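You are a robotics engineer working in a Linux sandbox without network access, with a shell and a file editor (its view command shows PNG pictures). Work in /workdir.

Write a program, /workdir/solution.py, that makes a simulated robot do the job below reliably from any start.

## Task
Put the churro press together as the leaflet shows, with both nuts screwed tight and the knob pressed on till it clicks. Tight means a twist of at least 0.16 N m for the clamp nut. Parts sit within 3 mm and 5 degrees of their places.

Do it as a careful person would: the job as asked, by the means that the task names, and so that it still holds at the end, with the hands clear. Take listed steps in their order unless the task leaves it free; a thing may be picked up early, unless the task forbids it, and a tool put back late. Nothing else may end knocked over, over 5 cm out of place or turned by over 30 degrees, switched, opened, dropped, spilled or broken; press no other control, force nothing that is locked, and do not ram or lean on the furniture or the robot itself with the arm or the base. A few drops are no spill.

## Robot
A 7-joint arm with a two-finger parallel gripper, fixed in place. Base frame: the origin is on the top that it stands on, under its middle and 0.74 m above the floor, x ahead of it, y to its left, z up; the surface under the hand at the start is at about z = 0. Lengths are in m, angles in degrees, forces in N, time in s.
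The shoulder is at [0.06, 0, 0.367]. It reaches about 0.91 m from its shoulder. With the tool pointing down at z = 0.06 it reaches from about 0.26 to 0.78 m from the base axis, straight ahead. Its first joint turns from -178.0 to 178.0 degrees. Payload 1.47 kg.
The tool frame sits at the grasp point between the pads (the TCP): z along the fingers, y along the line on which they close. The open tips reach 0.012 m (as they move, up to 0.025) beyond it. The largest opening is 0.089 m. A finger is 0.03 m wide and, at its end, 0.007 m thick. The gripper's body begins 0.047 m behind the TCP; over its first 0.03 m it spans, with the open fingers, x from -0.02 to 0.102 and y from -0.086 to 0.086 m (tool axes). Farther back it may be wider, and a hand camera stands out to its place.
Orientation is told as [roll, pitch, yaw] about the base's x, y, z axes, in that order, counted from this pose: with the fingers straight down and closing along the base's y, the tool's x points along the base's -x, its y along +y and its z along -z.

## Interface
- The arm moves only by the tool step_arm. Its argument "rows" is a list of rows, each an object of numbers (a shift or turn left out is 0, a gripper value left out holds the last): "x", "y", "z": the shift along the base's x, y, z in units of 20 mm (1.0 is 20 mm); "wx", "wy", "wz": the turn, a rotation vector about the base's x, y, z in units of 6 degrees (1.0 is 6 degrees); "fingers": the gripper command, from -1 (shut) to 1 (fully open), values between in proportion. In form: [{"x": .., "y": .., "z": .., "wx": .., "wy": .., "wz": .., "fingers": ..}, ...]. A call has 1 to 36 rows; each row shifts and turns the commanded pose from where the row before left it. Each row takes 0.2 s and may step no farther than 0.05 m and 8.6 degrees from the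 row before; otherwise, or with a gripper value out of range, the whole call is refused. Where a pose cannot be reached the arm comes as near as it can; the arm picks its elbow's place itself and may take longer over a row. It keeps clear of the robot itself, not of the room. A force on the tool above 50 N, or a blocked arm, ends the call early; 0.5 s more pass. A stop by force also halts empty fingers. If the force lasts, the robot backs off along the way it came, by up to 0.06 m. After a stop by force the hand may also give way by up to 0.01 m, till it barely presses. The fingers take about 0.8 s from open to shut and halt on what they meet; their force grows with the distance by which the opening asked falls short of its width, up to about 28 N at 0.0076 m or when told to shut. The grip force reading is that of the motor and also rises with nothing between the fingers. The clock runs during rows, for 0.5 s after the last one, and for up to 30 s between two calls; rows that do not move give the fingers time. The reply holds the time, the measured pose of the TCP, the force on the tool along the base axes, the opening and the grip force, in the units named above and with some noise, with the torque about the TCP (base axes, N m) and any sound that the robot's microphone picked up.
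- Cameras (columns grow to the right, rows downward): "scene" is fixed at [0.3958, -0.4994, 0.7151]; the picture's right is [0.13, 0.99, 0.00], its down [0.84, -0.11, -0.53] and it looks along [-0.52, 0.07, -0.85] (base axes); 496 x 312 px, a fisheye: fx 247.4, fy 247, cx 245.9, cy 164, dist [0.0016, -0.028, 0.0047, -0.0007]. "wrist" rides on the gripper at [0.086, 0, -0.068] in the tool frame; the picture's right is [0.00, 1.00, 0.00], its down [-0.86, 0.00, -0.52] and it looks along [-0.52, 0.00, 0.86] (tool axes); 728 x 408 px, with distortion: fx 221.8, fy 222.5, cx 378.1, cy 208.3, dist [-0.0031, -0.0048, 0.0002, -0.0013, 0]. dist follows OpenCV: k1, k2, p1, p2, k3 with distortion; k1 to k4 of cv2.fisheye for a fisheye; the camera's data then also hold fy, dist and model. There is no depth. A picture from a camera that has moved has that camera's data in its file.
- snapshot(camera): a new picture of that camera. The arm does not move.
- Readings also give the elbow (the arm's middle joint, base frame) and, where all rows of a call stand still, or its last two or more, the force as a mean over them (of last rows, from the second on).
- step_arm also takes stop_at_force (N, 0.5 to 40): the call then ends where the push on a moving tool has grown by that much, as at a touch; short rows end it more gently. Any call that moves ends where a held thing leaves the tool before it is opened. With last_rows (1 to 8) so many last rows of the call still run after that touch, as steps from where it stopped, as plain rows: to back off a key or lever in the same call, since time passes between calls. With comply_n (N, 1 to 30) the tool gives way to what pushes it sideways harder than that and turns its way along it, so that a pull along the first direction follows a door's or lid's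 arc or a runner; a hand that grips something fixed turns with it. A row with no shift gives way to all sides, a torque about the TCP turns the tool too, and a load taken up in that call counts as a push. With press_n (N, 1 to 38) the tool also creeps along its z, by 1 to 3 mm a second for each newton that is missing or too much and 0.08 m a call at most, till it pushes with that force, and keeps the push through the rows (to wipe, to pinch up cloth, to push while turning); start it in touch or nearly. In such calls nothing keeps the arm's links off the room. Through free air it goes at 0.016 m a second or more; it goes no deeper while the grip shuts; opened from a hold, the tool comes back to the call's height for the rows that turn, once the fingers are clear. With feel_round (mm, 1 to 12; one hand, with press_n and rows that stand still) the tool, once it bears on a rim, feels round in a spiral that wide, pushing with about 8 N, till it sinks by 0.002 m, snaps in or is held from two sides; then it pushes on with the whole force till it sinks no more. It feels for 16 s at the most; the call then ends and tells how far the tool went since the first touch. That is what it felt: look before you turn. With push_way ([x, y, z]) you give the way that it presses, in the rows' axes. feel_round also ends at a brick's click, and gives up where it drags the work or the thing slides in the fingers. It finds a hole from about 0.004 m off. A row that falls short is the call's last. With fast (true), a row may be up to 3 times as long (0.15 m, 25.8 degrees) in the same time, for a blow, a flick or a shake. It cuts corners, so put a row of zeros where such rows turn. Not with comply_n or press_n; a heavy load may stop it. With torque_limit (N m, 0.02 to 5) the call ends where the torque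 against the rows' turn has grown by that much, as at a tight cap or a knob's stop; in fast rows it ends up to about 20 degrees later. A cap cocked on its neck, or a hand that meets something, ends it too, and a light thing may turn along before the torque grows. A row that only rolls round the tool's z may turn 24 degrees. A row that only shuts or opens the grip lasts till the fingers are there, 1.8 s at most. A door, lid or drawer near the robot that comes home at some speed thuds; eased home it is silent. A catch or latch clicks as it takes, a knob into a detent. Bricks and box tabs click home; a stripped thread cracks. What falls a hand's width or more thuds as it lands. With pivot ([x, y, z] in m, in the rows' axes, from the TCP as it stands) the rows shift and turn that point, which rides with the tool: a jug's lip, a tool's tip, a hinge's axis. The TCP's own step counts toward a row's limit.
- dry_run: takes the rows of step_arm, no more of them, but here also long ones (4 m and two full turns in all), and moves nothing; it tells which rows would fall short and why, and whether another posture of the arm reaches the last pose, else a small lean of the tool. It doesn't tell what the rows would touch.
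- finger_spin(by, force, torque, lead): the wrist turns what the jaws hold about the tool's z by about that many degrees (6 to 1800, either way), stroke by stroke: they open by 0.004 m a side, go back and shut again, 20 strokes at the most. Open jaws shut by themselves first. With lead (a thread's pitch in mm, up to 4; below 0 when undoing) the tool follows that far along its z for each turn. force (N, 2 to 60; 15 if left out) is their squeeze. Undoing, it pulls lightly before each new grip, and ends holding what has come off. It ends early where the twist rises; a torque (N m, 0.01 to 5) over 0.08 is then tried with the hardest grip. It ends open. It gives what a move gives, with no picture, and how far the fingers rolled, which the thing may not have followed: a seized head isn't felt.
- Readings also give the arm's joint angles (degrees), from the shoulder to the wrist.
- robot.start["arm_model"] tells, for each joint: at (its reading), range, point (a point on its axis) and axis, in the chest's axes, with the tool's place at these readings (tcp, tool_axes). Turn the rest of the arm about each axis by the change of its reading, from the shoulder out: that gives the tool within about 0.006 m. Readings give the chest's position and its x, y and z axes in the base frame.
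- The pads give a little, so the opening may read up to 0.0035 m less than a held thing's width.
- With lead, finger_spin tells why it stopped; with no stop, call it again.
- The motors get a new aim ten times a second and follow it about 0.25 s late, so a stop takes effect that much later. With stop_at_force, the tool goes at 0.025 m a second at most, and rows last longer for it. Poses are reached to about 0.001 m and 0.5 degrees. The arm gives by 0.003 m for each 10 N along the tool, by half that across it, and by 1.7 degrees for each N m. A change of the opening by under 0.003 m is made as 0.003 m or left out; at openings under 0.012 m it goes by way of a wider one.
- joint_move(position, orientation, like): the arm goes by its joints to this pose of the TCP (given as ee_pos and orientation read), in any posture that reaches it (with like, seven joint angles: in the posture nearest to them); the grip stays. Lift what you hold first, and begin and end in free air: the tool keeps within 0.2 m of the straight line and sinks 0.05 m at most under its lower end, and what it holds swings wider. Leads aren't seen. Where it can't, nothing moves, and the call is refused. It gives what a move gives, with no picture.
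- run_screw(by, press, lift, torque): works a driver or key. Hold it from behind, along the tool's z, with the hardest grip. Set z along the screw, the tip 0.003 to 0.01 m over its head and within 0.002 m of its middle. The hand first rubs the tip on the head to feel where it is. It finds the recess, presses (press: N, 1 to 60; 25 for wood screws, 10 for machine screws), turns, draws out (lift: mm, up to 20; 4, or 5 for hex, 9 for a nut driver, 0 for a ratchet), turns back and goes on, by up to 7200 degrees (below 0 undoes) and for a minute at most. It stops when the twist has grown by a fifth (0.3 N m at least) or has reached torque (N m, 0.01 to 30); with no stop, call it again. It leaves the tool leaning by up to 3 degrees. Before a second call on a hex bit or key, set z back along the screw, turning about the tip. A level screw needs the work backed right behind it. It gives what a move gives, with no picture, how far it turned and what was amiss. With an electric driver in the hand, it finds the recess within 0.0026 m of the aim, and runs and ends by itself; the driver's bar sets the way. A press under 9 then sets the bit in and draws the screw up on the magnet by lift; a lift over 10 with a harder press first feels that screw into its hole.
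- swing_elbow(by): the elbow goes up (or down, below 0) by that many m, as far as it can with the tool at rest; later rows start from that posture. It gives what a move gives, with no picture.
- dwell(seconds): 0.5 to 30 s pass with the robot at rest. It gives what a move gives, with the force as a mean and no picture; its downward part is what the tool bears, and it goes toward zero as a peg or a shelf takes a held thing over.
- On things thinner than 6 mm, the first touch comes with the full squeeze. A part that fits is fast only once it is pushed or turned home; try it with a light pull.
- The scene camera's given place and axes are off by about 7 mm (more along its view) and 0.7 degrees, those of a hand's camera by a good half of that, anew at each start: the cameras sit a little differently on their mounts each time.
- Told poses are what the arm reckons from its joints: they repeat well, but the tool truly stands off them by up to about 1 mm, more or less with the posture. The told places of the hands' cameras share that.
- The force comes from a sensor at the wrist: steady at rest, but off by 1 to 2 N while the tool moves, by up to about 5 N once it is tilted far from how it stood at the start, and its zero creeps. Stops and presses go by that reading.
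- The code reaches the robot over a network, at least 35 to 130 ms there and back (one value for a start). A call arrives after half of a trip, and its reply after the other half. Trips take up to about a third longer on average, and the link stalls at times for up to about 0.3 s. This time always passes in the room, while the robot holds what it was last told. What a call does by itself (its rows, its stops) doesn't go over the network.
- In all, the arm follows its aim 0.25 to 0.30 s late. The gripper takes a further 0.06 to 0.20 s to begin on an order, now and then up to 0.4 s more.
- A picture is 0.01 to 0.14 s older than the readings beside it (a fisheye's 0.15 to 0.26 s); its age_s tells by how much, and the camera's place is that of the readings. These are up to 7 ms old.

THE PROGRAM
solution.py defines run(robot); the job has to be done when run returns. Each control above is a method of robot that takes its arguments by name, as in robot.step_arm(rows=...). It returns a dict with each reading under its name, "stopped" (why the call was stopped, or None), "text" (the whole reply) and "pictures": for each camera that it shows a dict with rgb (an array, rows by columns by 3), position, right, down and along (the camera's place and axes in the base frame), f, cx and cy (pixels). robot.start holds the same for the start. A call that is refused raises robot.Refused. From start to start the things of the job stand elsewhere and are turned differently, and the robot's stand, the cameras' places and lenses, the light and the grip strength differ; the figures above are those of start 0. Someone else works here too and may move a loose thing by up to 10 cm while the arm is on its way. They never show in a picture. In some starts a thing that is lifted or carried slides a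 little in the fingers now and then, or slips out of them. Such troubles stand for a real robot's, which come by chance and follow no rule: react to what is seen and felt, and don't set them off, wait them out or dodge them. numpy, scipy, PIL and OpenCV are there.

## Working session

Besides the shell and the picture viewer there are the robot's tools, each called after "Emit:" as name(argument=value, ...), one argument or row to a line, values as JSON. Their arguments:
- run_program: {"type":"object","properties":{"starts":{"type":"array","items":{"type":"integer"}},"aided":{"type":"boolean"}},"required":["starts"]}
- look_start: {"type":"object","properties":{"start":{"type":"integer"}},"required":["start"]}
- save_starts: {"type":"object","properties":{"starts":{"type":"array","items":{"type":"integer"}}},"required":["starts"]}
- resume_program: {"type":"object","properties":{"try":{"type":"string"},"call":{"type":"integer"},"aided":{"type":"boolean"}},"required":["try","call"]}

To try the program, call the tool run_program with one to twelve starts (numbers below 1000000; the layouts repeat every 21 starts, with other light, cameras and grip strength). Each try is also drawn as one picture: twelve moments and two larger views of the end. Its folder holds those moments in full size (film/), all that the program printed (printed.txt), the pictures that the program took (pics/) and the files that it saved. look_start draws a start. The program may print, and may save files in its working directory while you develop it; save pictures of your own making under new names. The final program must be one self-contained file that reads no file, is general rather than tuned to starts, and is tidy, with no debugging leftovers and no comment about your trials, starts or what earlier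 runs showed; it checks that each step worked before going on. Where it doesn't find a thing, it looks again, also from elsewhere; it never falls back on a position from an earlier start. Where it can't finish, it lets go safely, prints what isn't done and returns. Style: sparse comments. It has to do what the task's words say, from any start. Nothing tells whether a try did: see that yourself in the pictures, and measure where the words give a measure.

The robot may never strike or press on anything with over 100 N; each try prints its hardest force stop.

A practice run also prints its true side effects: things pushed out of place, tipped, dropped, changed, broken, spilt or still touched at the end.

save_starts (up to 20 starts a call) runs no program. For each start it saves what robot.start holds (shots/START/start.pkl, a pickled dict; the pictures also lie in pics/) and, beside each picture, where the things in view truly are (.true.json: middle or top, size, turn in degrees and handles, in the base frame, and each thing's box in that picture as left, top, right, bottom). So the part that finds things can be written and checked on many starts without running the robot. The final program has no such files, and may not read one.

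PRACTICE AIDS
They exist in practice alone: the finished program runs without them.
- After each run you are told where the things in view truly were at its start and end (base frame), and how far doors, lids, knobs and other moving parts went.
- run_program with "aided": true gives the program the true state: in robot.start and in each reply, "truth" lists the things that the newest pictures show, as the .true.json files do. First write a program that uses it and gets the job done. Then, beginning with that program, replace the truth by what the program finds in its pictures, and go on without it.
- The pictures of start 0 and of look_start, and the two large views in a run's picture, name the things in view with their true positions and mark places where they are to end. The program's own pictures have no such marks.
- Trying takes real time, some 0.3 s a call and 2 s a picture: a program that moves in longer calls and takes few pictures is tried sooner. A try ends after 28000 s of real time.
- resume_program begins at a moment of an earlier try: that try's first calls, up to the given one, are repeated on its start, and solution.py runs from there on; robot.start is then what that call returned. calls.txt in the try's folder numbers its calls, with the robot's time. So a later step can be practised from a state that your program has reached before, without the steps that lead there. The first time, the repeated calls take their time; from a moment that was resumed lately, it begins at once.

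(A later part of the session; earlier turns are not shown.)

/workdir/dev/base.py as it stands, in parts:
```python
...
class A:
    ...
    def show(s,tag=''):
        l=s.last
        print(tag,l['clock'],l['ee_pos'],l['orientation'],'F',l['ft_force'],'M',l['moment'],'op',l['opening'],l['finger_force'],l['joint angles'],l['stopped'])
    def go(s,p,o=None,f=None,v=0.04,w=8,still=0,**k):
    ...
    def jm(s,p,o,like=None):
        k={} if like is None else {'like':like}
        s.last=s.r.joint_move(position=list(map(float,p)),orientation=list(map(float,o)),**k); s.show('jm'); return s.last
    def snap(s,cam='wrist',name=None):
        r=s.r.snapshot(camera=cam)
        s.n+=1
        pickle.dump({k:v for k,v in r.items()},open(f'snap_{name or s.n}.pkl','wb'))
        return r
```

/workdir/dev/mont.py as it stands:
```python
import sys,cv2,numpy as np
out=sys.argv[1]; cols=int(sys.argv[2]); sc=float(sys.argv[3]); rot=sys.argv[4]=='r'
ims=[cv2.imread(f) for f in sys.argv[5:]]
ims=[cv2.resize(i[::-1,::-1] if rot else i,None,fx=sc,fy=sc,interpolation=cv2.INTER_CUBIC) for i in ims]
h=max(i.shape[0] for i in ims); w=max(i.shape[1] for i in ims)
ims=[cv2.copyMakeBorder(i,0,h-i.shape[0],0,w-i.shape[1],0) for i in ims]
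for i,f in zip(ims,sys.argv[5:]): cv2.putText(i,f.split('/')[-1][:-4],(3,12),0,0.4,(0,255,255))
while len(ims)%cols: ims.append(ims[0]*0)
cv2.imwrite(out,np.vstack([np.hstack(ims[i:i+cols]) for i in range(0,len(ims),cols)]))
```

View /workdir/dev/m.png

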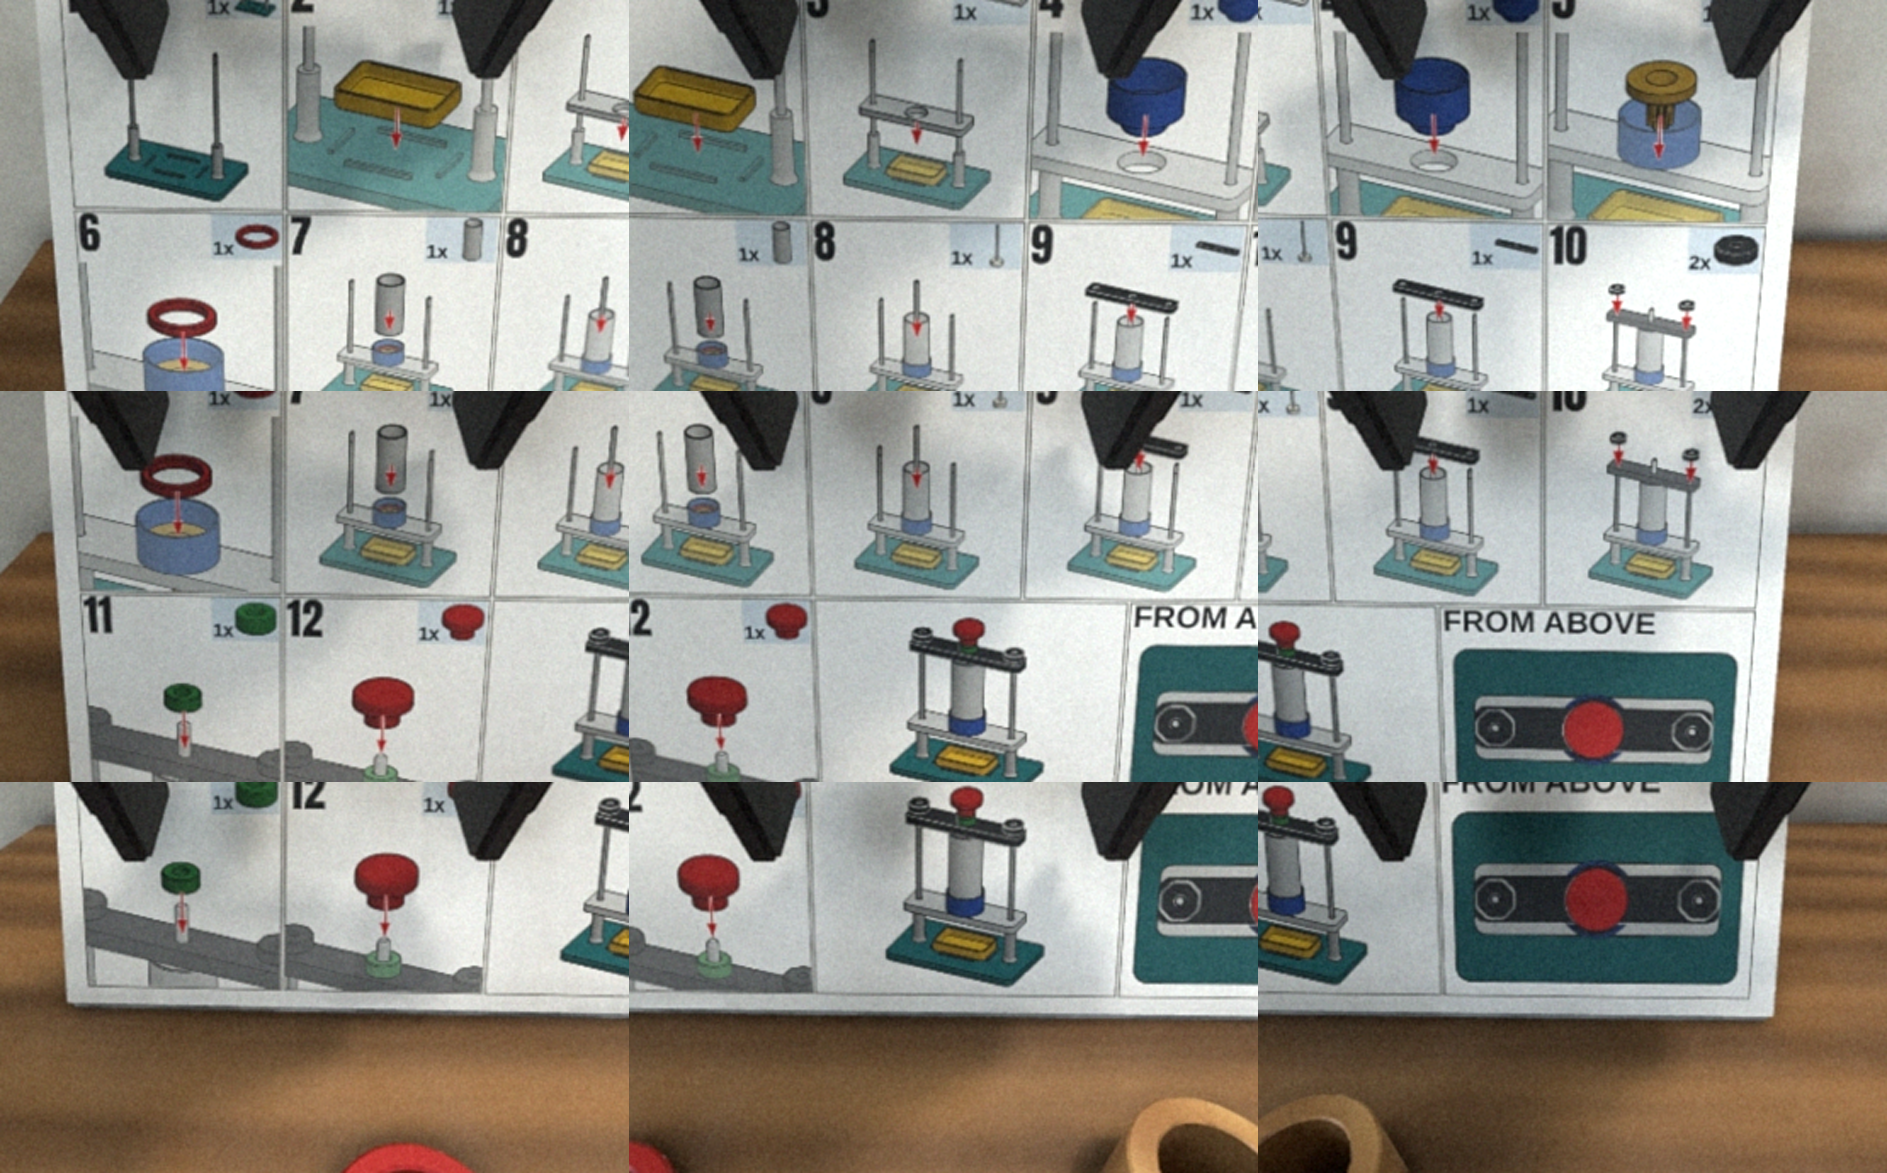

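```bash
cd /workdir; cat > dev/kin.py <<'E'
import numpy as np
from scipy.spatial.transform import Rotation as Rot
def rotm(a,q):
    K=np.array([[0,-a[2],a[1]],[a[2],0,-a[0]],[-a[1],a[0],0]])
    return np.eye(3)+np.sin(q)*K+(1-np.cos(q))*K@K
def zero_model(m,chest):
    pts=np.array(m['point'])+chest; ax=np.array(m['axis']); ax/=np.linalg.norm(ax,axis=1)[:,None]
    tcp=np.array(m['tcp'])+chest; R=np.array(m['tool_axes']).T
    for i in range(6,-1,-1):
        Q=rotm(ax[i],-np.radians(m['at'][i]))
        pts[i+1:]=(pts[i+1:]-pts[i])@Q.T+pts[i]; ax[i+1:]=ax[i+1:]@Q.T
        tcp=Q@(tcp-pts[i])+pts[i]; R=Q@R
    return pts,ax,tcp,R
if __name__=='__main__':
    import pickle
    np.set_printoptions(precision=4,suppress=True)
    for s in (0,4,12):
        d=pickle.load(open(f'shots/{s}/start.pkl','rb'))
        for x in zero_model(d['arm_model'],np.array(d['chest position'])): print(x)
    for s in range(20):
        d=pickle.load(open(f'shots/{s}/start.pkl','rb'))
        p=d['pictures']['wrist']
        R=Rot.from_euler('xyz',d['orientation'],degrees=True).as_matrix()@np.diag([-1,1,-1])
        print(s,p['f'],p['fy'],p['cx'],p['cy'],p['dist'],R.T@(p['position']-d['ee_pos']),R.T@p['along'],R.T@p['right'],p['age_s'])
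E
python3 dev/kin.py; python3 -c "import torch" ; pip list 2>/dev/null
```

```text
[[ 0.0599 -0.0001  0.3669]
 [ 0.0599 -0.0001  0.3669]
 [ 0.0599 -0.0001  0.6599]
 [ 0.1124 -0.0001  0.6599]
 [ 0.0349 -0.      1.0024]
 [ 0.0349 -0.      1.0024]
 [-0.0411 -0.      1.0994]]
[[ 0.      0.      1.    ]
 [ 0.0001  1.      0.    ]
 [-0.     -0.      1.    ]
 [ 0.0001  1.     -0.0001]
 [ 0.0001  0.0001  1.    ]
 [ 0.      1.     -0.0001]
 [ 0.0001  0.0001  1.    ]]
[-0.0412 -0.0001  1.2492]
[[-1.     -0.      0.0001]
 [ 0.     -1.      0.0001]
 [ 0.0001  0.0001  1.    ]]
[[ 0.0601  0.      0.367 ]
 [ 0.0601  0.      0.367 ]
 [ 0.0601 -0.      0.6601]
 [ 0.1126 -0.      0.66  ]
 [ 0.0351 -0.      1.0025]
 [ 0.0351 -0.      1.0025]
 [-0.0409 -0.0001  1.0994]]
[[ 0.      0.      1.    ]
 [-0.0001  1.      0.    ]
 [-0.      0.      1.    ]
 [-0.      1.      0.    ]
 [-0.     -0.0001  1.    ]
 [-0.0001  1.      0.0001]
 [-0.0001 -0.0002  1.    ]]
[-0.0409  0.      1.2492]
[[-1.      0.     -0.0001]
 [-0.     -1.     -0.0002]
 [-0.0001 -0.0002  1.    ]]
[[ 0.06   -0.0001  0.3669]
 [ 0.06   -0.0001  0.3669]
 [ 0.06   -0.0001  0.6599]
 [ 0.1125 -0.0001  0.6599]
 [ 0.035  -0.0001  1.0024]
 [ 0.035  -0.0001  1.0024]
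 [-0.0409 -0.0001  1.0994]]
[[ 0.      0.      1.    ]
 [ 0.0001  1.      0.    ]
 [-0.     -0.      1.    ]
 [ 0.0002  1.      0.    ]
 [-0.      0.      1.    ]
 [ 0.0002  1.     -0.0001]
 [-0.0001  0.0001  1.    ]]
[-0.041  -0.      1.2492]
[[-1.     -0.0003 -0.0001]
 [ 0.0003 -1.      0.0001]
 [-0.0001  0.0001  1.    ]]
0 221.8 222.5 378.1 208.3 [-0.0031 -0.0048  0.0002 -0.0013  0.    ] [ 0.0863 -0.0003 -0.0678] [-0.5177 -0.0016  0.8555] [-0.0022  1.      0.0005] 0.015
1 221.8 222.5 378.1 208.3 [-0.0031 -0.0048  0.0002 -0.0013  0.    ] [ 0.0863 -0.0005 -0.068 ] [-0.5188  0.0001  0.8549] [-0.0026  1.     -0.0016] 0.035
2 221.8 222.5 378.1 208.3 [-0.0031 -0.0048  0.0002 -0.0013  0.    ] [ 0.0864 -0.0003 -0.068 ] [-0.5184 -0.0003  0.8551] [0.0004 1.     0.0006] 0.033
3 221.8 222.5 378.1 208.3 [-0.0031 -0.0048  0.0002 -0.0013  0.    ] [ 0.0871  0.0003 -0.0685] [-0.5171  0.001   0.8559] [ 0.0002  1.     -0.001 ] 0.022
4 221.8 222.5 378.1 208.3 [-0.0031 -0.0048  0.0002 -0.0013  0.    ] [ 0.0864 -0.0003 -0.0683] [-0.516   0.0006  0.8566] [ 0.0003  1.     -0.0005] 0.101
5 221.8 222.5 378.1 208.3 [-0.0031 -0.0048  0.0002 -0.0013  0.    ] [ 0.0862  0.     -0.068 ] [-0.5173  0.0013  0.8558] [ 0.0013  1.     -0.0006] 0.038
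6 221.8 222.5 378.1 208.3 [-0.0031 -0.0048  0.0002 -0.0013  0.    ] [ 0.0867 -0.0002 -0.0682] [-0.5152 -0.0002  0.857 ] [-0.0012  1.     -0.0004] 0.084
7 221.8 222.5 378.1 208.3 [-0.0031 -0.0048  0.0002 -0.0013  0.    ] [ 0.0864 -0.     -0.068 ] [-0.5165 -0.0007  0.8562] [-0.      1.      0.0008] 0.129
8 221.8 222.5 378.1 208.3 [-0.0031 -0.0048  0.0002 -0.0013  0.    ] [ 0.0868 -0.0002 -0.0678] [-0.5172 -0.001   0.8558] [-0.0007  1.      0.0006] 0.043
9 221.8 222.5 378.1 208.3 [-0.0031 -0.0048  0.0002 -0.0013  0.    ] [ 0.0868 -0.0004 -0.0679] [-0.516   0.0016  0.8566] [ 0.0022  1.     -0.0005] 0.042
10 221.8 222.5 378.1 208.3 [-0.0031 -0.0048  0.0002 -0.0013  0.    ] [ 0.0863  0.0003 -0.068 ] [-0.5172  0.0008  0.8559] [-0.0007  1.     -0.0014] 0.136
11 221.8 222.5 378.1 208.3 [-0.0031 -0.0048  0.0002 -0.0013  0.    ] [ 0.0863  0.0003 -0.0679] [-0.5185 -0.0012  0.8551] [0.0002 1.     0.0015] 0.044
12 221.8 222.5 378.1 208.3 [-0.0031 -0.0048  0.0002 -0.0013  0.    ] [ 0.0867 -0.0003 -0.068 ] [-0.5167  0.002   0.8561] [ 0.0015  1.     -0.0014] 0.052
13 221.8 222.5 378.1 208.3 [-0.0031 -0.0048  0.0002 -0.0013  0.    ] [ 0.0865  0.     -0.0678] [-0.5164  0.0014  0.8564] [ 0.0017  1.     -0.0007] 0.041
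14 221.8 222.5 378.1 208.3 [-0.0031 -0.0048  0.0002 -0.0013  0.    ] [ 0.0866 -0.0001 -0.0678] [-0.5175  0.0004  0.8557] [0.0011 1.     0.0001] 0.016
15 221.8 222.5 378.1 208.3 [-0.0031 -0.0048  0.0002 -0.0013  0.    ] [ 0.0863  0.     -0.0678] [-0.5166  0.0013  0.8562] [ 0.0003  1.     -0.0013] 0.119
16 221.8 222.5 378.1 208.3 [-0.0031 -0.0048  0.0002 -0.0013  0.    ] [ 0.0863 -0.0001 -0.0678] [-0.5177  0.0013  0.8556] [ 0.0017  1.     -0.0005] 0.041
17 221.8 222.5 378.1 208.3 [-0.0031 -0.0048  0.0002 -0.0013  0.    ] [ 0.087  -0.     -0.0681] [-0.517  -0.0007  0.8559] [-0.001   1.      0.0002] 0.015
18 221.8 222.5 378.1 208.3 [-0.0031 -0.0048  0.0002 -0.0013  0.    ] [ 0.087   0.0001 -0.0681] [-0.5164  0.0002  0.8564] [-0.0006  1.     -0.0007] 0.037
19 221.8 222.5 378.1 208.3 [-0.0031 -0.0048  0.0002 -0.0013  0.    ] [ 0.0868 -0.0002 -0.0679] [-0.5177 -0.0008  0.8555] [-0.0003  1.      0.0007] 0.025Traceback (most recent call last):
  File "<string>", line 1, in <module>
    import torch
ModuleNotFoundError: No module named 'torch'
```

```bash
cd /workdir; cat dev/base.py > solution.py; cat >> solution.py <<'E'
def run(robot):
    a=A(robot)
    sc=robot.start['pictures']['scene']; print(sc['position'],sc['along'])
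    c=sc['position']+sc['along']*0.26; c[2]-=0.10
    print(c)
    a.go([0.45,-0.129,0.38])
    az=np.degrees(np.arctan2(c[1],c[0]-0.06))
    h=np.degrees(np.arctan2(sc['along'][1],sc['along'][0]))
    print(az,h)
    for yaw in (h+90,h,h-90,h+180):
        j7=(az-yaw+180+180)%360-180
        try:
            a.jm([c[0],c[1],max(c[2],0.30)],[0,0,(yaw+180)%360-180],like=[az,0,0,120,0,60,j7])
        except robot.Refused as e:
            print(e); continue
        a.go(a.p,f=1,still=5); a.snap('scene')
        a.go(a.p,f=-0.3,still=5); a.snap('scene')
    a.jm([0.1,-0.55,0.3],[0,0,90],like=[-90,0,0,120,0,60,0])
    a.go([0.1,-0.55,0.06],[0,0,90])
    for i in range(4):
        a.last=robot.step_arm(rows=[{'x':0}]); a.show('zero')
    for i in range(6):
        a.last=robot.step_arm(rows=[{'x':0.015}]); a.show('x+.3')
    for i in range(6):
        a.last=robot.step_arm(rows=[{'x':-0.015}]); a.show('x-.3')
    for i in range(4):
        a.last=robot.step_arm(rows=[{'wz':0.05}]); a.show('wz+.3')
    for f in (1,0.6,0.2,-0.2,-0.6,-1):
        a.last=robot.step_arm(rows=[{'fingers':f}]); a.show('f')
        a.go([0.1,-0.55,0.035],[0,0,90])
        a.go([0.1,-0.55,0.0],v=0.002,stop_at_force=2)
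        if f==1: print(a.last['text'])
        a.last=robot.dwell(seconds=0.5); a.show('dw')
        a.go([0.1,-0.55,0.04],[0,0,90])
        a.snap()
    a.go([0.1,-0.55,0.2],[0,0,90])
E
```

```text
(no output)
```

Emit:
run_program(
  starts=[16],
)

```text
start 16: the program ran to its end; ended at 97 s after 80 calls; force stops 0; side effects: none; picture: runs/005_start16/film.png
truly, at the start (base frame, m): press stand middle [0.321, -0.305, 0.122], turned -156.0 degrees; drip pan middle [0.318, -0.129, 0.009], turned 144.0 degrees; bridge plate middle [0.188, -0.041, 0.006], turned -111.0 degrees; nozzle holder middle [0.31, 0.077, 0.022], turned -169.0 degrees; star nozzle middle [0.323, -0.022, 0.019], turned -20.0 degrees; seal ring middle [0.399, 0.093, 0.004], turned -40.0 degrees; dough barrel middle [0.513, -0.357, 0.055], turned -176.0 degrees; dough plunger middle [0.501, -0.568, 0.076], turned 59.0 degrees; guide bar middle [0.042, -0.342, 0.007], turned 33.0 degrees; stop collar middle [0.445, -0.457, 0.006], turned 112.0 degrees; clamp nut middle [0.245, 0.209, 0.008], turned -94.0 degrees; clamp nut middle [0.347, -0.483, 0.008], turned 61.0 degrees; palm knob middle [0.279, -0.474, 0.017], turned 105.0 degrees; churro press leaflet middle [0.572, 0.008, 0.133], turned -91.0 degrees; nozzle rest middle [0.405, -0.06, 0.016], turned 90.0 degrees
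truly, at the end (base frame, m): press stand middle [0.321, -0.305, 0.122], turned -156.0 degrees; drip pan middle [0.318, -0.129, 0.009], turned 144.0 degrees; bridge plate middle [0.188, -0.041, 0.006], turned -111.0 degrees; nozzle holder middle [0.31, 0.077, 0.022], turned -169.0 degrees; star nozzle middle [0.323, -0.022, 0.019], turned -20.0 degrees; seal ring middle [0.399, 0.093, 0.004], turned -40.0 degrees; dough barrel middle [0.513, -0.357, 0.055], turned -176.0 degrees; dough plunger middle [0.501, -0.568, 0.076], turned 59.0 degrees; guide bar middle [0.042, -0.342, 0.007], turned 33.0 degrees; stop collar middle [0.445, -0.457, 0.006], turned 112.0 degrees; clamp nut middle [0.245, 0.209, 0.008], turned -94.0 degrees; clamp nut middle [0.347, -0.483, 0.008], turned 61.0 degrees; palm knob middle [0.279, -0.474, 0.017], turned 105.0 degrees
 -0.2, 0.5] M [0.05, 0.07, 0.0] op 0.0359 0.0 [-84.9, 45.1, -1.0, 106.8, 2.2, 27.9, 2.6] stopped in row 7: the force on the tool changed by as much as was asked; the commanded pose now lies on the row's line, as far along as the tool got
dw 82.5 [0.0993, -0.5497, 0.0246] [-0.3, 0.2, 89.9] F [0.4, -0.3, 0.5] M [0.05, 0.07, 0.0] op 0.0359 0.0 [-84.9, 45.1, -1.0, 106.9, 2.2, 27.8, 2.6] None
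go 83.3 [0.0998, -0.5494, 0.0394] [0.1, -0.1, 89.9] F [0.0, -0.5, -0.7] M [0.08, 0.01, 0.0] op 0.0359 0.1 [-84.3, 43.0, -1.5, 107.3, 1.9, 29.8, 3.0] None
f 84.4 [0.1002, -0.5494, 0.0399] [0.1, 0.0, 89.9] F [0.3, -0.5, -0.2] M [0.07, 0.04, 0.0] op 0.0181 0.0 [-84.3, 43.0, -1.5, 107.3, 1.9, 29.8, 3.1] None
go 85.2 [0.1004, -0.5506, 0.0351] [0.1, 0.0, 89.9] F [0.4, 0.0, -0.1] M [0.0, 0.06, 0.0] op 0.0181 0.1 [-84.3, 43.8, -1.5, 106.8, 2.0, 29.4, 3.0] None
go 87.1 [0.1001, -0.5507, 0.0251] [0.1, 0.0, 89.9] F [0.2, -0.1, 0.4] M [0.04, 0.04, 0.01] op 0.0181 0.1 [-84.3, 45.2, -1.5, 106.3, 2.1, 28.6, 2.9] stopped in row 7: the force on the tool changed by as much as was asked; the commanded pose now lies on the row's line, as far along as the tool got
dw 88.2 [0.1001, -0.5507, 0.0251] [0.1, 0.0, 89.9] F [0.4, -0.2, 0.2] M [0.03, 0.06, 0.01] op 0.0181 0.1 [-84.3, 45.2, -1.5, 106.3, 2.1, 28.5, 2.9] None
go 89.0 [0.099, -0.5496, 0.0399] [-0.2, -0.2, 90.1] F [-0.7, -0.2, -0.1] M [0.02, -0.07, 0.0] op 0.0181 0.1 [-84.6, 43.1, -1.4, 107.1, 2.3, 30.1, 2.2] None
f 90.3 [0.0998, -0.5499, 0.04] [-0.2, -0.3, 90.2] F [0.0, 0.1, -0.3] M [-0.01, 0.02, 0.01] op 0.0 23.0 [-84.6, 43.1, -1.4, 107.0, 2.3, 30.2, 2.2] None
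go 91.1 [0.1001, -0.5501, 0.0351] [0.1, 0.2, 90.2] F [0.3, 0.1, 0.2] M [-0.02, 0.05, 0.0] op 0.0 22.6 [-84.2, 43.6, -1.6, 107.2, 2.2, 29.1, 2.6] None
go 93.2 [0.1001, -0.5506, 0.0246] [0.1, 0.1, 90.2] F [0.3, -0.4, 0.8] M [0.08, 0.05, 0.01] op 0.0 22.2 [-84.2, 45.3, -1.6, 106.5, 2.3, 28.1, 2.5] stopped in row 8: the force on the tool changed by as much as was asked; the commanded pose now lies on the row's line, as far along as the tool got
dw 94.3 [0.1001, -0.5506, 0.0246] [0.1, 0.2, 90.2] F [0.4, -0.6, 0.4] M [0.08, 0.06, 0.01] op 0.0 22.7 [-84.2, 45.3, -1.6, 106.5, 2.3, 28.1, 2.5] None
go 95.2 [0.1003, -0.5489, 0.0391] [0.1, 0.1, 90.2] F [0.2, -0.1, -0.1] M [0.01, 0.03, 0.0] op 0.0 22.3 [-84.0, 42.9, -1.8, 107.6, 2.4, 29.4, 2.5] None
go 97.0 [0.1, -0.5507, 0.2014] [-0.2, -0.1, 89.6] F [0.3, 0.0, 0.0] M [0.01, 0.04, 0.0] op 0.0 22.8 [-82.3, 23.9, -4.0, 107.0, 2.5, 49.2, 2.7] None
```

```bash
cd /workdir; cut -c1-210 runs/005_start16/printed.txt | head -75; python3 dev/mont.py dev/m.png 3 1.3 n $(ls runs/005_start16/pics/*scene.png | tail -n +2)
```

```text
[ 0.3954 -0.6469  0.5561] [-0.566   0.3847 -0.7291]
[ 0.24824  -0.546878  0.266534]
go 1.5 [0.4497, -0.1293, 0.3802] [0.0, -0.1, 0.0] F [-0.1, -0.3, -0.1] M [0.04, -0.01, 0.0] op 0.0888 0.1 [5.0, -14.1, -21.0, 121.8, -5.3, 71.3, 166.2] None
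-71.00610678363138 145.7967595519469
jm 8.0 [0.2485, -0.5466, 0.2999] [-0.1, -0.1, -124.1] F [0.1, 0.1, -0.2] M [-0.01, 0.02, -0.01] op 0.0888 0.1 [-75.6, 22.1, 5.6, 92.6, -2.5, 65.4, -125.3] None
go 9.8 [0.2483, -0.5467, 0.3001] [-0.1, -0.1, -124.1] F [0.2, 0.0, 0.0] M [0.01, 0.03, 0.0] op 0.0888 0.0 [-75.6, 22.1, 5.6, 92.6, -2.5, 65.5, -125.3] None
go 12.2 [0.2484, -0.5467, 0.3001] [-0.1, -0.1, -124.1] F [0.1, 0.2, 0.0] M [-0.01, 0.01, 0.0] op 0.0308 0.1 [-75.6, 22.1, 5.6, 92.6, -2.5, 65.4, -125.3] None
jm 14.8 [0.2483, -0.5467, 0.3001] [-0.2, -0.1, 145.9] F [-0.1, -0.1, -0.2] M [0.01, -0.02, 0.0] op 0.0308 0.1 [-68.8, 22.2, -2.6, 92.2, 1.1, 65.8, -37.6] None
go 17.2 [0.2483, -0.5467, 0.3001] [-0.2, -0.1, 145.9] F [-0.2, -0.2, -0.3] M [0.03, -0.02, 0.0] op 0.0888 0.1 [-68.8, 22.2, -2.6, 92.3, 1.1, 65.8, -37.6] None
go 19.7 [0.2483, -0.5467, 0.3001] [-0.2, -0.1, 145.9] F [-0.2, -0.3, -0.3] M [0.05, -0.02, 0.0] op 0.0313 0.1 [-68.8, 22.2, -2.6, 92.3, 1.1, 65.8, -37.6] None
jm 22.3 [0.2485, -0.5467, 0.2999] [-0.1, -0.1, 55.8] F [0.1, -0.3, -0.4] M [0.05, 0.02, 0.0] op 0.0313 0.0 [-68.5, 22.0, -3.1, 92.6, 1.5, 65.4, 52.2] None
go 24.7 [0.2485, -0.5467, 0.3] [-0.1, -0.1, 55.9] F [0.2, -0.4, -0.4] M [0.06, 0.03, 0.0] op 0.0888 0.1 [-68.5, 22.0, -3.1, 92.6, 1.5, 65.4, 52.2] None
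go 27.1 [0.2485, -0.5467, 0.2999] [-0.1, -0.1, 55.9] F [0.2, -0.6, -0.4] M [0.09, 0.04, 0.0] op 0.0313 0.1 [-68.5, 22.0, -3.1, 92.6, 1.5, 65.4, 52.2] None
jm 29.7 [0.2487, -0.5466, 0.2994] [0.0, -0.1, -34.1] F [0.2, -0.5, -0.3] M [0.08, 0.04, 0.0] op 0.0313 0.0 [-53.8, 23.3, -20.9, 92.6, 9.0, 65.8, 137.4] None
go 32.1 [0.2486, -0.5465, 0.2994] [0.0, -0.1, -34.1] F [0.3, -0.5, -0.3] M [0.09, 0.05, 0.0] op 0.0883 0.0 [-53.8, 23.3, -20.8, 92.6, 9.0, 65.7, 137.4] None
go 34.7 [0.2485, -0.5467, 0.3006] [0.0, -0.1, -34.1] F [0.4, -0.6, -0.3] M [0.1, 0.07, 0.0] op 0.0313 0.0 [-53.8, 23.2, -20.8, 92.5, 9.0, 65.9, 137.4] None
jm 38.2 [0.0998, -0.55, 0.3] [0.1, -0.1, 89.9] F [0.0, -0.7, -0.3] M [0.12, 0.01, 0.0] op 0.0313 0.1 [-85.5, 16.9, -0.3, 100.0, 0.0, 63.2, 4.2] None
go 40.4 [0.1, -0.5494, 0.0601] [0.1, -0.1, 89.8] F [0.0, 0.0, 0.1] M [0.01, 0.0, 0.01] op 0.0313 0.0 [-85.5, 40.2, -0.4, 108.0, 0.4, 31.9, 4.1] None
zero 41.2 [0.1, -0.5495, 0.06] [0.1, -0.1, 89.8] F [0.1, -0.3, 0.2] M [0.04, 0.03, 0.01] op 0.0313 0.1 [-85.5, 40.2, -0.4, 108.1, 0.4, 31.8, 4.1] None
zero 42.0 [0.1, -0.5496, 0.0601] [0.1, -0.1, 89.8] F [0.0, -0.2, -0.1] M [0.03, 0.01, 0.01] op 0.0313 0.1 [-85.5, 40.2, -0.4, 108.1, 0.4, 31.8, 4.1] None
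zero 42.8 [0.1, -0.5496, 0.0601] [0.1, -0.1, 89.8] F [0.1, -0.1, 0.2] M [0.02, 0.02, 0.01] op 0.0313 0.1 [-85.5, 40.2, -0.4, 108.1, 0.4, 31.8, 4.1] None
zero 43.6 [0.1, -0.5496, 0.0601] [0.1, -0.1, 89.8] F [0.0, -0.1, 0.1] M [0.02, 0.01, 0.01] op 0.0313 0.1 [-85.5, 40.2, -0.4, 108.1, 0.4, 31.8, 4.1] None
x+.3 44.4 [0.1, -0.5496, 0.0601] [0.1, -0.1, 89.8] F [0.1, -0.3, 0.1] M [0.05, 0.02, 0.01] op 0.0313 0.1 [-85.5, 40.2, -0.4, 108.1, 0.4, 31.8, 4.1] None
x+.3 45.2 [0.1007, -0.5503, 0.0598] [0.1, -0.1, 89.8] F [0.3, 0.0, 0.2] M [0.01, 0.05, 0.01] op 0.0313 0.1 [-85.4, 40.2, -0.4, 107.9, 0.4, 31.9, 4.2] None
x+.3 46.0 [0.1006, -0.5503, 0.0598] [0.1, -0.1, 89.8] F [0.2, -0.1, 0.1] M [0.02, 0.04, 0.01] op 0.0313 0.0 [-85.4, 40.2, -0.4, 107.9, 0.4, 31.9, 4.2] None
x+.3 46.8 [0.1006, -0.5503, 0.0598] [0.1, 0.0, 89.8] F [0.2, 0.0, 0.0] M [0.01, 0.04, 0.01] op 0.0313 0.0 [-85.4, 40.2, -0.4, 107.9, 0.4, 31.9, 4.2] None
x+.3 47.7 [0.102, -0.55, 0.0599] [0.1, -0.1, 89.9] F [0.2, -0.2, -0.5] M [0.03, 0.03, 0.01] op 0.0313 0.0 [-85.2, 40.2, -0.4, 107.9, 0.4, 31.9, 4.2] None
x+.3 48.5 [0.1012, -0.5502, 0.0597] [0.1, 0.0, 89.8] F [0.1, 0.0, -0.4] M [0.01, 0.01, 0.01] op 0.0313 0.1 [-85.3, 40.2, -0.4, 107.9, 0.4, 31.9, 4.2] None
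x-.3 49.3 [0.1011, -0.5502, 0.0596] [0.1, -0.1, 89.8] F [0.1, -0.1, -0.3] M [0.02, 0.01, 0.01] op 0.0313 0.1 [-85.3, 40.2, -0.4, 107.9, 0.4, 31.9, 4.2] None
x-.3 50.1 [0.1012, -0.5502, 0.0596] [0.1, -0.1, 89.8] F [0.1, -0.1, -0.4] M [0.02, 0.01, 0.01] op 0.0313 0.0 [-85.3, 40.2, -0.4, 107.9, 0.4, 31.9, 4.2] None
x-.3 50.9 [0.1012, -0.5502, 0.0597] [0.1, 0.0, 89.8] F [0.1, -0.1, -0.5] M [0.02, 0.02, 0.01] op 0.0313 0.0 [-85.3, 40.2, -0.4, 107.9, 0.4, 31.9, 4.2] None
x-.3 51.7 [0.1012, -0.5502, 0.0597] [0.1, 0.0, 89.8] F [0.1, -0.1, -0.4] M [0.02, 0.01, 0.01] op 0.0313 0.1 [-85.3, 40.2, -0.4, 107.9, 0.4, 31.9, 4.2] None
x-.3 52.5 [0.1002, -0.5495, 0.0598] [0.1, -0.1, 89.8] F [-0.3, -0.5, -0.2] M [0.07, -0.05, 0.01] op 0.0313 0.0 [-85.4, 40.2, -0.4, 108.1, 0.4, 31.8, 4.1] None
x-.3 53.2 [0.1003, -0.5495, 0.0598] [0.1, -0.1, 89.8] F [0.0, -0.3, -0.5] M [0.05, 0.0, 0.0] op 0.0313 0.1 [-85.4, 40.2, -0.4, 108.1, 0.4, 31.8, 4.1] None
wz+.3 54.0 [0.1001, -0.5499, 0.0596] [0.0, -0.1, 90.3] F [0.0, -0.4, -0.3] M [0.06, 0.02, 0.0] op 0.0313 0.1 [-85.5, 40.2, -0.3, 107.9, 0.3, 31.9, 3.7] None
wz+.3 54.8 [0.1002, -0.55, 0.0599] [0.1, 0.0, 90.9] F [0.2, -0.1, -0.1] M [0.03, 0.03, 0.01] op 0.0313 0.1 [-85.6, 40.2, -0.2, 108.0, 0.2, 31.9, 3.2] None
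wz+.3 55.6 [0.1002, -0.55, 0.0598] [0.1, 0.0, 90.8] F [0.3, -0.3, -0.3] M [0.05, 0.06, 0.01] op 0.0313 0.2 [-85.6, 40.2, -0.2, 108.0, 0.2, 31.9, 3.2] None
wz+.3 56.4 [0.1002, -0.55, 0.0598] [0.1, 0.0, 91.4] F [0.3, -0.4, -0.1] M [0.06, 0.05, 0.0] op 0.0313 0.0 [-85.7, 40.2, -0.1, 108.0, 0.1, 31.9, 2.8] None
f 57.8 [0.1002, -0.55, 0.0597] [0.0, 0.0, 91.4] F [0.3, -0.5, -0.2] M [0.07, 0.05, 0.0] op 0.0888 0.1 [-85.7, 40.2, -0.1, 108.0, 0.1, 31.9, 2.8] None
go 58.6 [0.0999, -0.5501, 0.0357] [0.0, 0.1, 89.8] F [0.2, -0.5, 0.2] M [0.07, 0.04, 0.0] op 0.0888 0.1 [-85.3, 43.6, -0.6, 107.1, 0.7, 29.3, 3.9] None
go 61.8 [0.0999, -0.5501, 0.0123] [0.0, 0.0, 89.9] F [-0.1, 0.2, 0.3] M [0.01, -0.01, 0.02] op 0.0888 0.2 [-85.2, 47.0, -0.6, 105.8, 0.9, 27.2, 3.6] stopped in row 13: the force on the tool changed by as much a
clock: 61.8
ee_pos: [0.0999, -0.5501, 0.0123]
orientation: [0.0, 0.0, 89.9]
ft_force: [-0.1, 0.2, 0.3]
moment: [0.01, -0.01, 0.02]
opening: 0.0888
finger_force: 0.2
joint angles: [-85.2, 47.0, -0.6, 105.8, 0.9, 27.2, 3.6]
elbow: [0.0799, -0.249, 0.5281]
joints allow a turn about the tool's z of: [210.0, -220.0]
chest position: [-0.0002, 0.0, 0.3671]
chest axes: [[1.0, 0.0, 0.0], [0.0, 1.0, 0.0], [0.0, 0.0, 1.0]]
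stopped in row 13: the force on the tool changed by as much as was asked; the commanded pose now lies on the row's line, as far along as the tool got
dw 62.9 [0.0999, -0.5501, 0.0124] [0.0, 0.0, 89.9] F [0.1, 0.1, 0.0] M [0.0, 0.01, 0.0] op 0.0888 0.0 [-85.2, 47.0, -0.6, 105.8, 0.9, 27.2, 3.7] None
go 63.8 [0.1002, -0.5498, 0.0396] [0.1, 0.1, 89.9] F [0.1, -0.3, -0.2] M [0.06, 0.03, 0.0] op 0.0888 0.1 [-85.0, 43.0, -0.9, 107.3, 1.1, 29.6, 3.6] None
f 65.1 [0.1002, -0.5498, 0.0395] [0.0, 0.0, 89.9] F [0.3, -0.4, 0.0] M [0.06, 0.05, 0.0] op 0.0707 0.1 [-85.0, 43.0, -0.9, 107.3, 1.1, 29.7, 3.6] None
go 65.9 [0.0999, -0.5502, 0.0353] [0.0, 0.0, 89.9] F [0.1, -0.2, 0.0] M [0.04, 0.02, 0.0] op 0.0707 0.0 [-85.0, 43.6, -0.9, 107.1, 1.1, 29.3, 3.6] None
go 68.5 [0.0998, -0.5502, 0.0182] [0.0, 0.0, 89.9] F [0.1, -0.1, 0.4] M [0.04, 0.03, 0.02] op 0.0707 0.1 [-85.0, 46.1, -0.9, 106.1, 1.3, 27.8, 3.4] stopped in row 10: the force on the tool changed by as much as
dw 69.6 [0.0999, -0.5503, 0.0183] [0.0, 0.0, 89.9] F [0.1, -0.1, 0.0] M [0.03, 0.01, 0.01] op 0.0707 0.0 [-84.9, 46.1, -0.9, 106.1, 1.3, 27.7, 3.4] None
go 70.8 [0.1, -0.5501, 0.0396] [0.1, 0.0, 89.9] F [0.1, -0.8, -0.2] M [0.13, 0.03, 0.0] op 0.0707 0.1 [-84.8, 43.0, -1.1, 107.3, 1.4, 29.7, 3.4] None
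f 72.0 [0.1, -0.5502, 0.0396] [0.1, 0.0, 90.4] F [0.0, -0.7, 0.2] M [0.11, 0.01, 0.0] op 0.0529 0.1 [-84.9, 43.0, -1.0, 107.2, 1.3, 29.7, 2.9] None
go 72.8 [0.1002, -0.5497, 0.0355] [0.1, 0.0, 89.9] F [0.2, -0.5, 0.1] M [0.07, 0.04, 0.0] op 0.0529 0.1 [-84.7, 43.6, -1.1, 107.2, 1.4, 29.2, 3.4] None
go 75.1 [0.1, -0.5498, 0.0225] [0.0, 0.0, 89.9] F [0.5, -0.1, 0.0] M [0.04, 0.08, 0.01] op 0.0529 0.1 [-84.7, 45.5, -1.1, 106.5, 1.6, 28.1, 3.2] stopped in row 9: the force on the tool changed by as much as was
dw 76.4 [0.1, -0.5498, 0.0225] [0.0, 0.0, 89.9] F [0.4, -0.1, -0.2] M [0.04, 0.06, 0.01] op 0.0529 0.1 [-84.7, 45.5, -1.1, 106.5, 1.6, 28.0, 3.2] None
go 77.3 [0.0993, -0.5491, 0.0397] [0.1, 0.0, 89.9] F [0.7, -0.1, 0.0] M [0.02, 0.12, 0.0] op 0.0529 0.0 [-84.6, 42.9, -1.3, 107.4, 1.7, 29.6, 3.1] None
f 78.6 [0.1002, -0.5501, 0.0397] [0.1, 0.0, 89.9] F [0.4, -0.4, 0.1] M [0.06, 0.07, 0.01] op 0.0359 0.0 [-84.5, 43.0, -1.3, 107.3, 1.7, 29.7, 3.2] None
go 79.4 [0.0998, -0.5501, 0.0356] [-0.3, 0.2, 89.9] F [0.3, -0.4, 0.3] M [0.05, 0.01, 0.01] op 0.0359 0.1 [-84.9, 43.5, -1.0, 107.3, 2.0, 28.9, 2.8] None
go 81.5 [0.0993, -0.5497, 0.0245] [-0.3, 0.2, 89.9] F [0.4, -0.2, 0.5] M [0.05, 0.07, 0.0] op 0.0359 0.0 [-84.9, 45.1, -1.0, 106.8, 2.2, 27.9, 2.6] stopped in row 7: the force on the tool changed by as much as 
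dw 82.5 [0.0993, -0.5497, 0.0246] [-0.3, 0.2, 89.9] F [0.4, -0.3, 0.5] M [0.05, 0.07, 0.0] op 0.0359 0.0 [-84.9, 45.1, -1.0, 106.9, 2.2, 27.8, 2.6] None
go 83.3 [0.0998, -0.5494, 0.0394] [0.1, -0.1, 89.9] F [0.0, -0.5, -0.7] M [0.08, 0.01, 0.0] op 0.0359 0.1 [-84.3, 43.0, -1.5, 107.3, 1.9, 29.8, 3.0] None
f 84.4 [0.1002, -0.5494, 0.0399] [0.1, 0.0, 89.9] F [0.3, -0.5, -0.2] M [0.07, 0.04, 0.0] op 0.0181 0.0 [-84.3, 43.0, -1.5, 107.3, 1.9, 29.8, 3.1] None
go 85.2 [0.1004, -0.5506, 0.0351] [0.1, 0.0, 89.9] F [0.4, 0.0, -0.1] M [0.0, 0.06, 0.0] op 0.0181 0.1 [-84.3, 43.8, -1.5, 106.8, 2.0, 29.4, 3.0] None
go 87.1 [0.1001, -0.5507, 0.0251] [0.1, 0.0, 89.9] F [0.2, -0.1, 0.4] M [0.04, 0.04, 0.01] op 0.0181 0.1 [-84.3, 45.2, -1.5, 106.3, 2.1, 28.6, 2.9] stopped in row 7: the force on the tool changed by as much as 
dw 88.2 [0.1001, -0.5507, 0.0251] [0.1, 0.0, 89.9] F [0.4, -0.2, 0.2] M [0.03, 0.06, 0.01] op 0.0181 0.1 [-84.3, 45.2, -1.5, 106.3, 2.1, 28.5, 2.9] None
```

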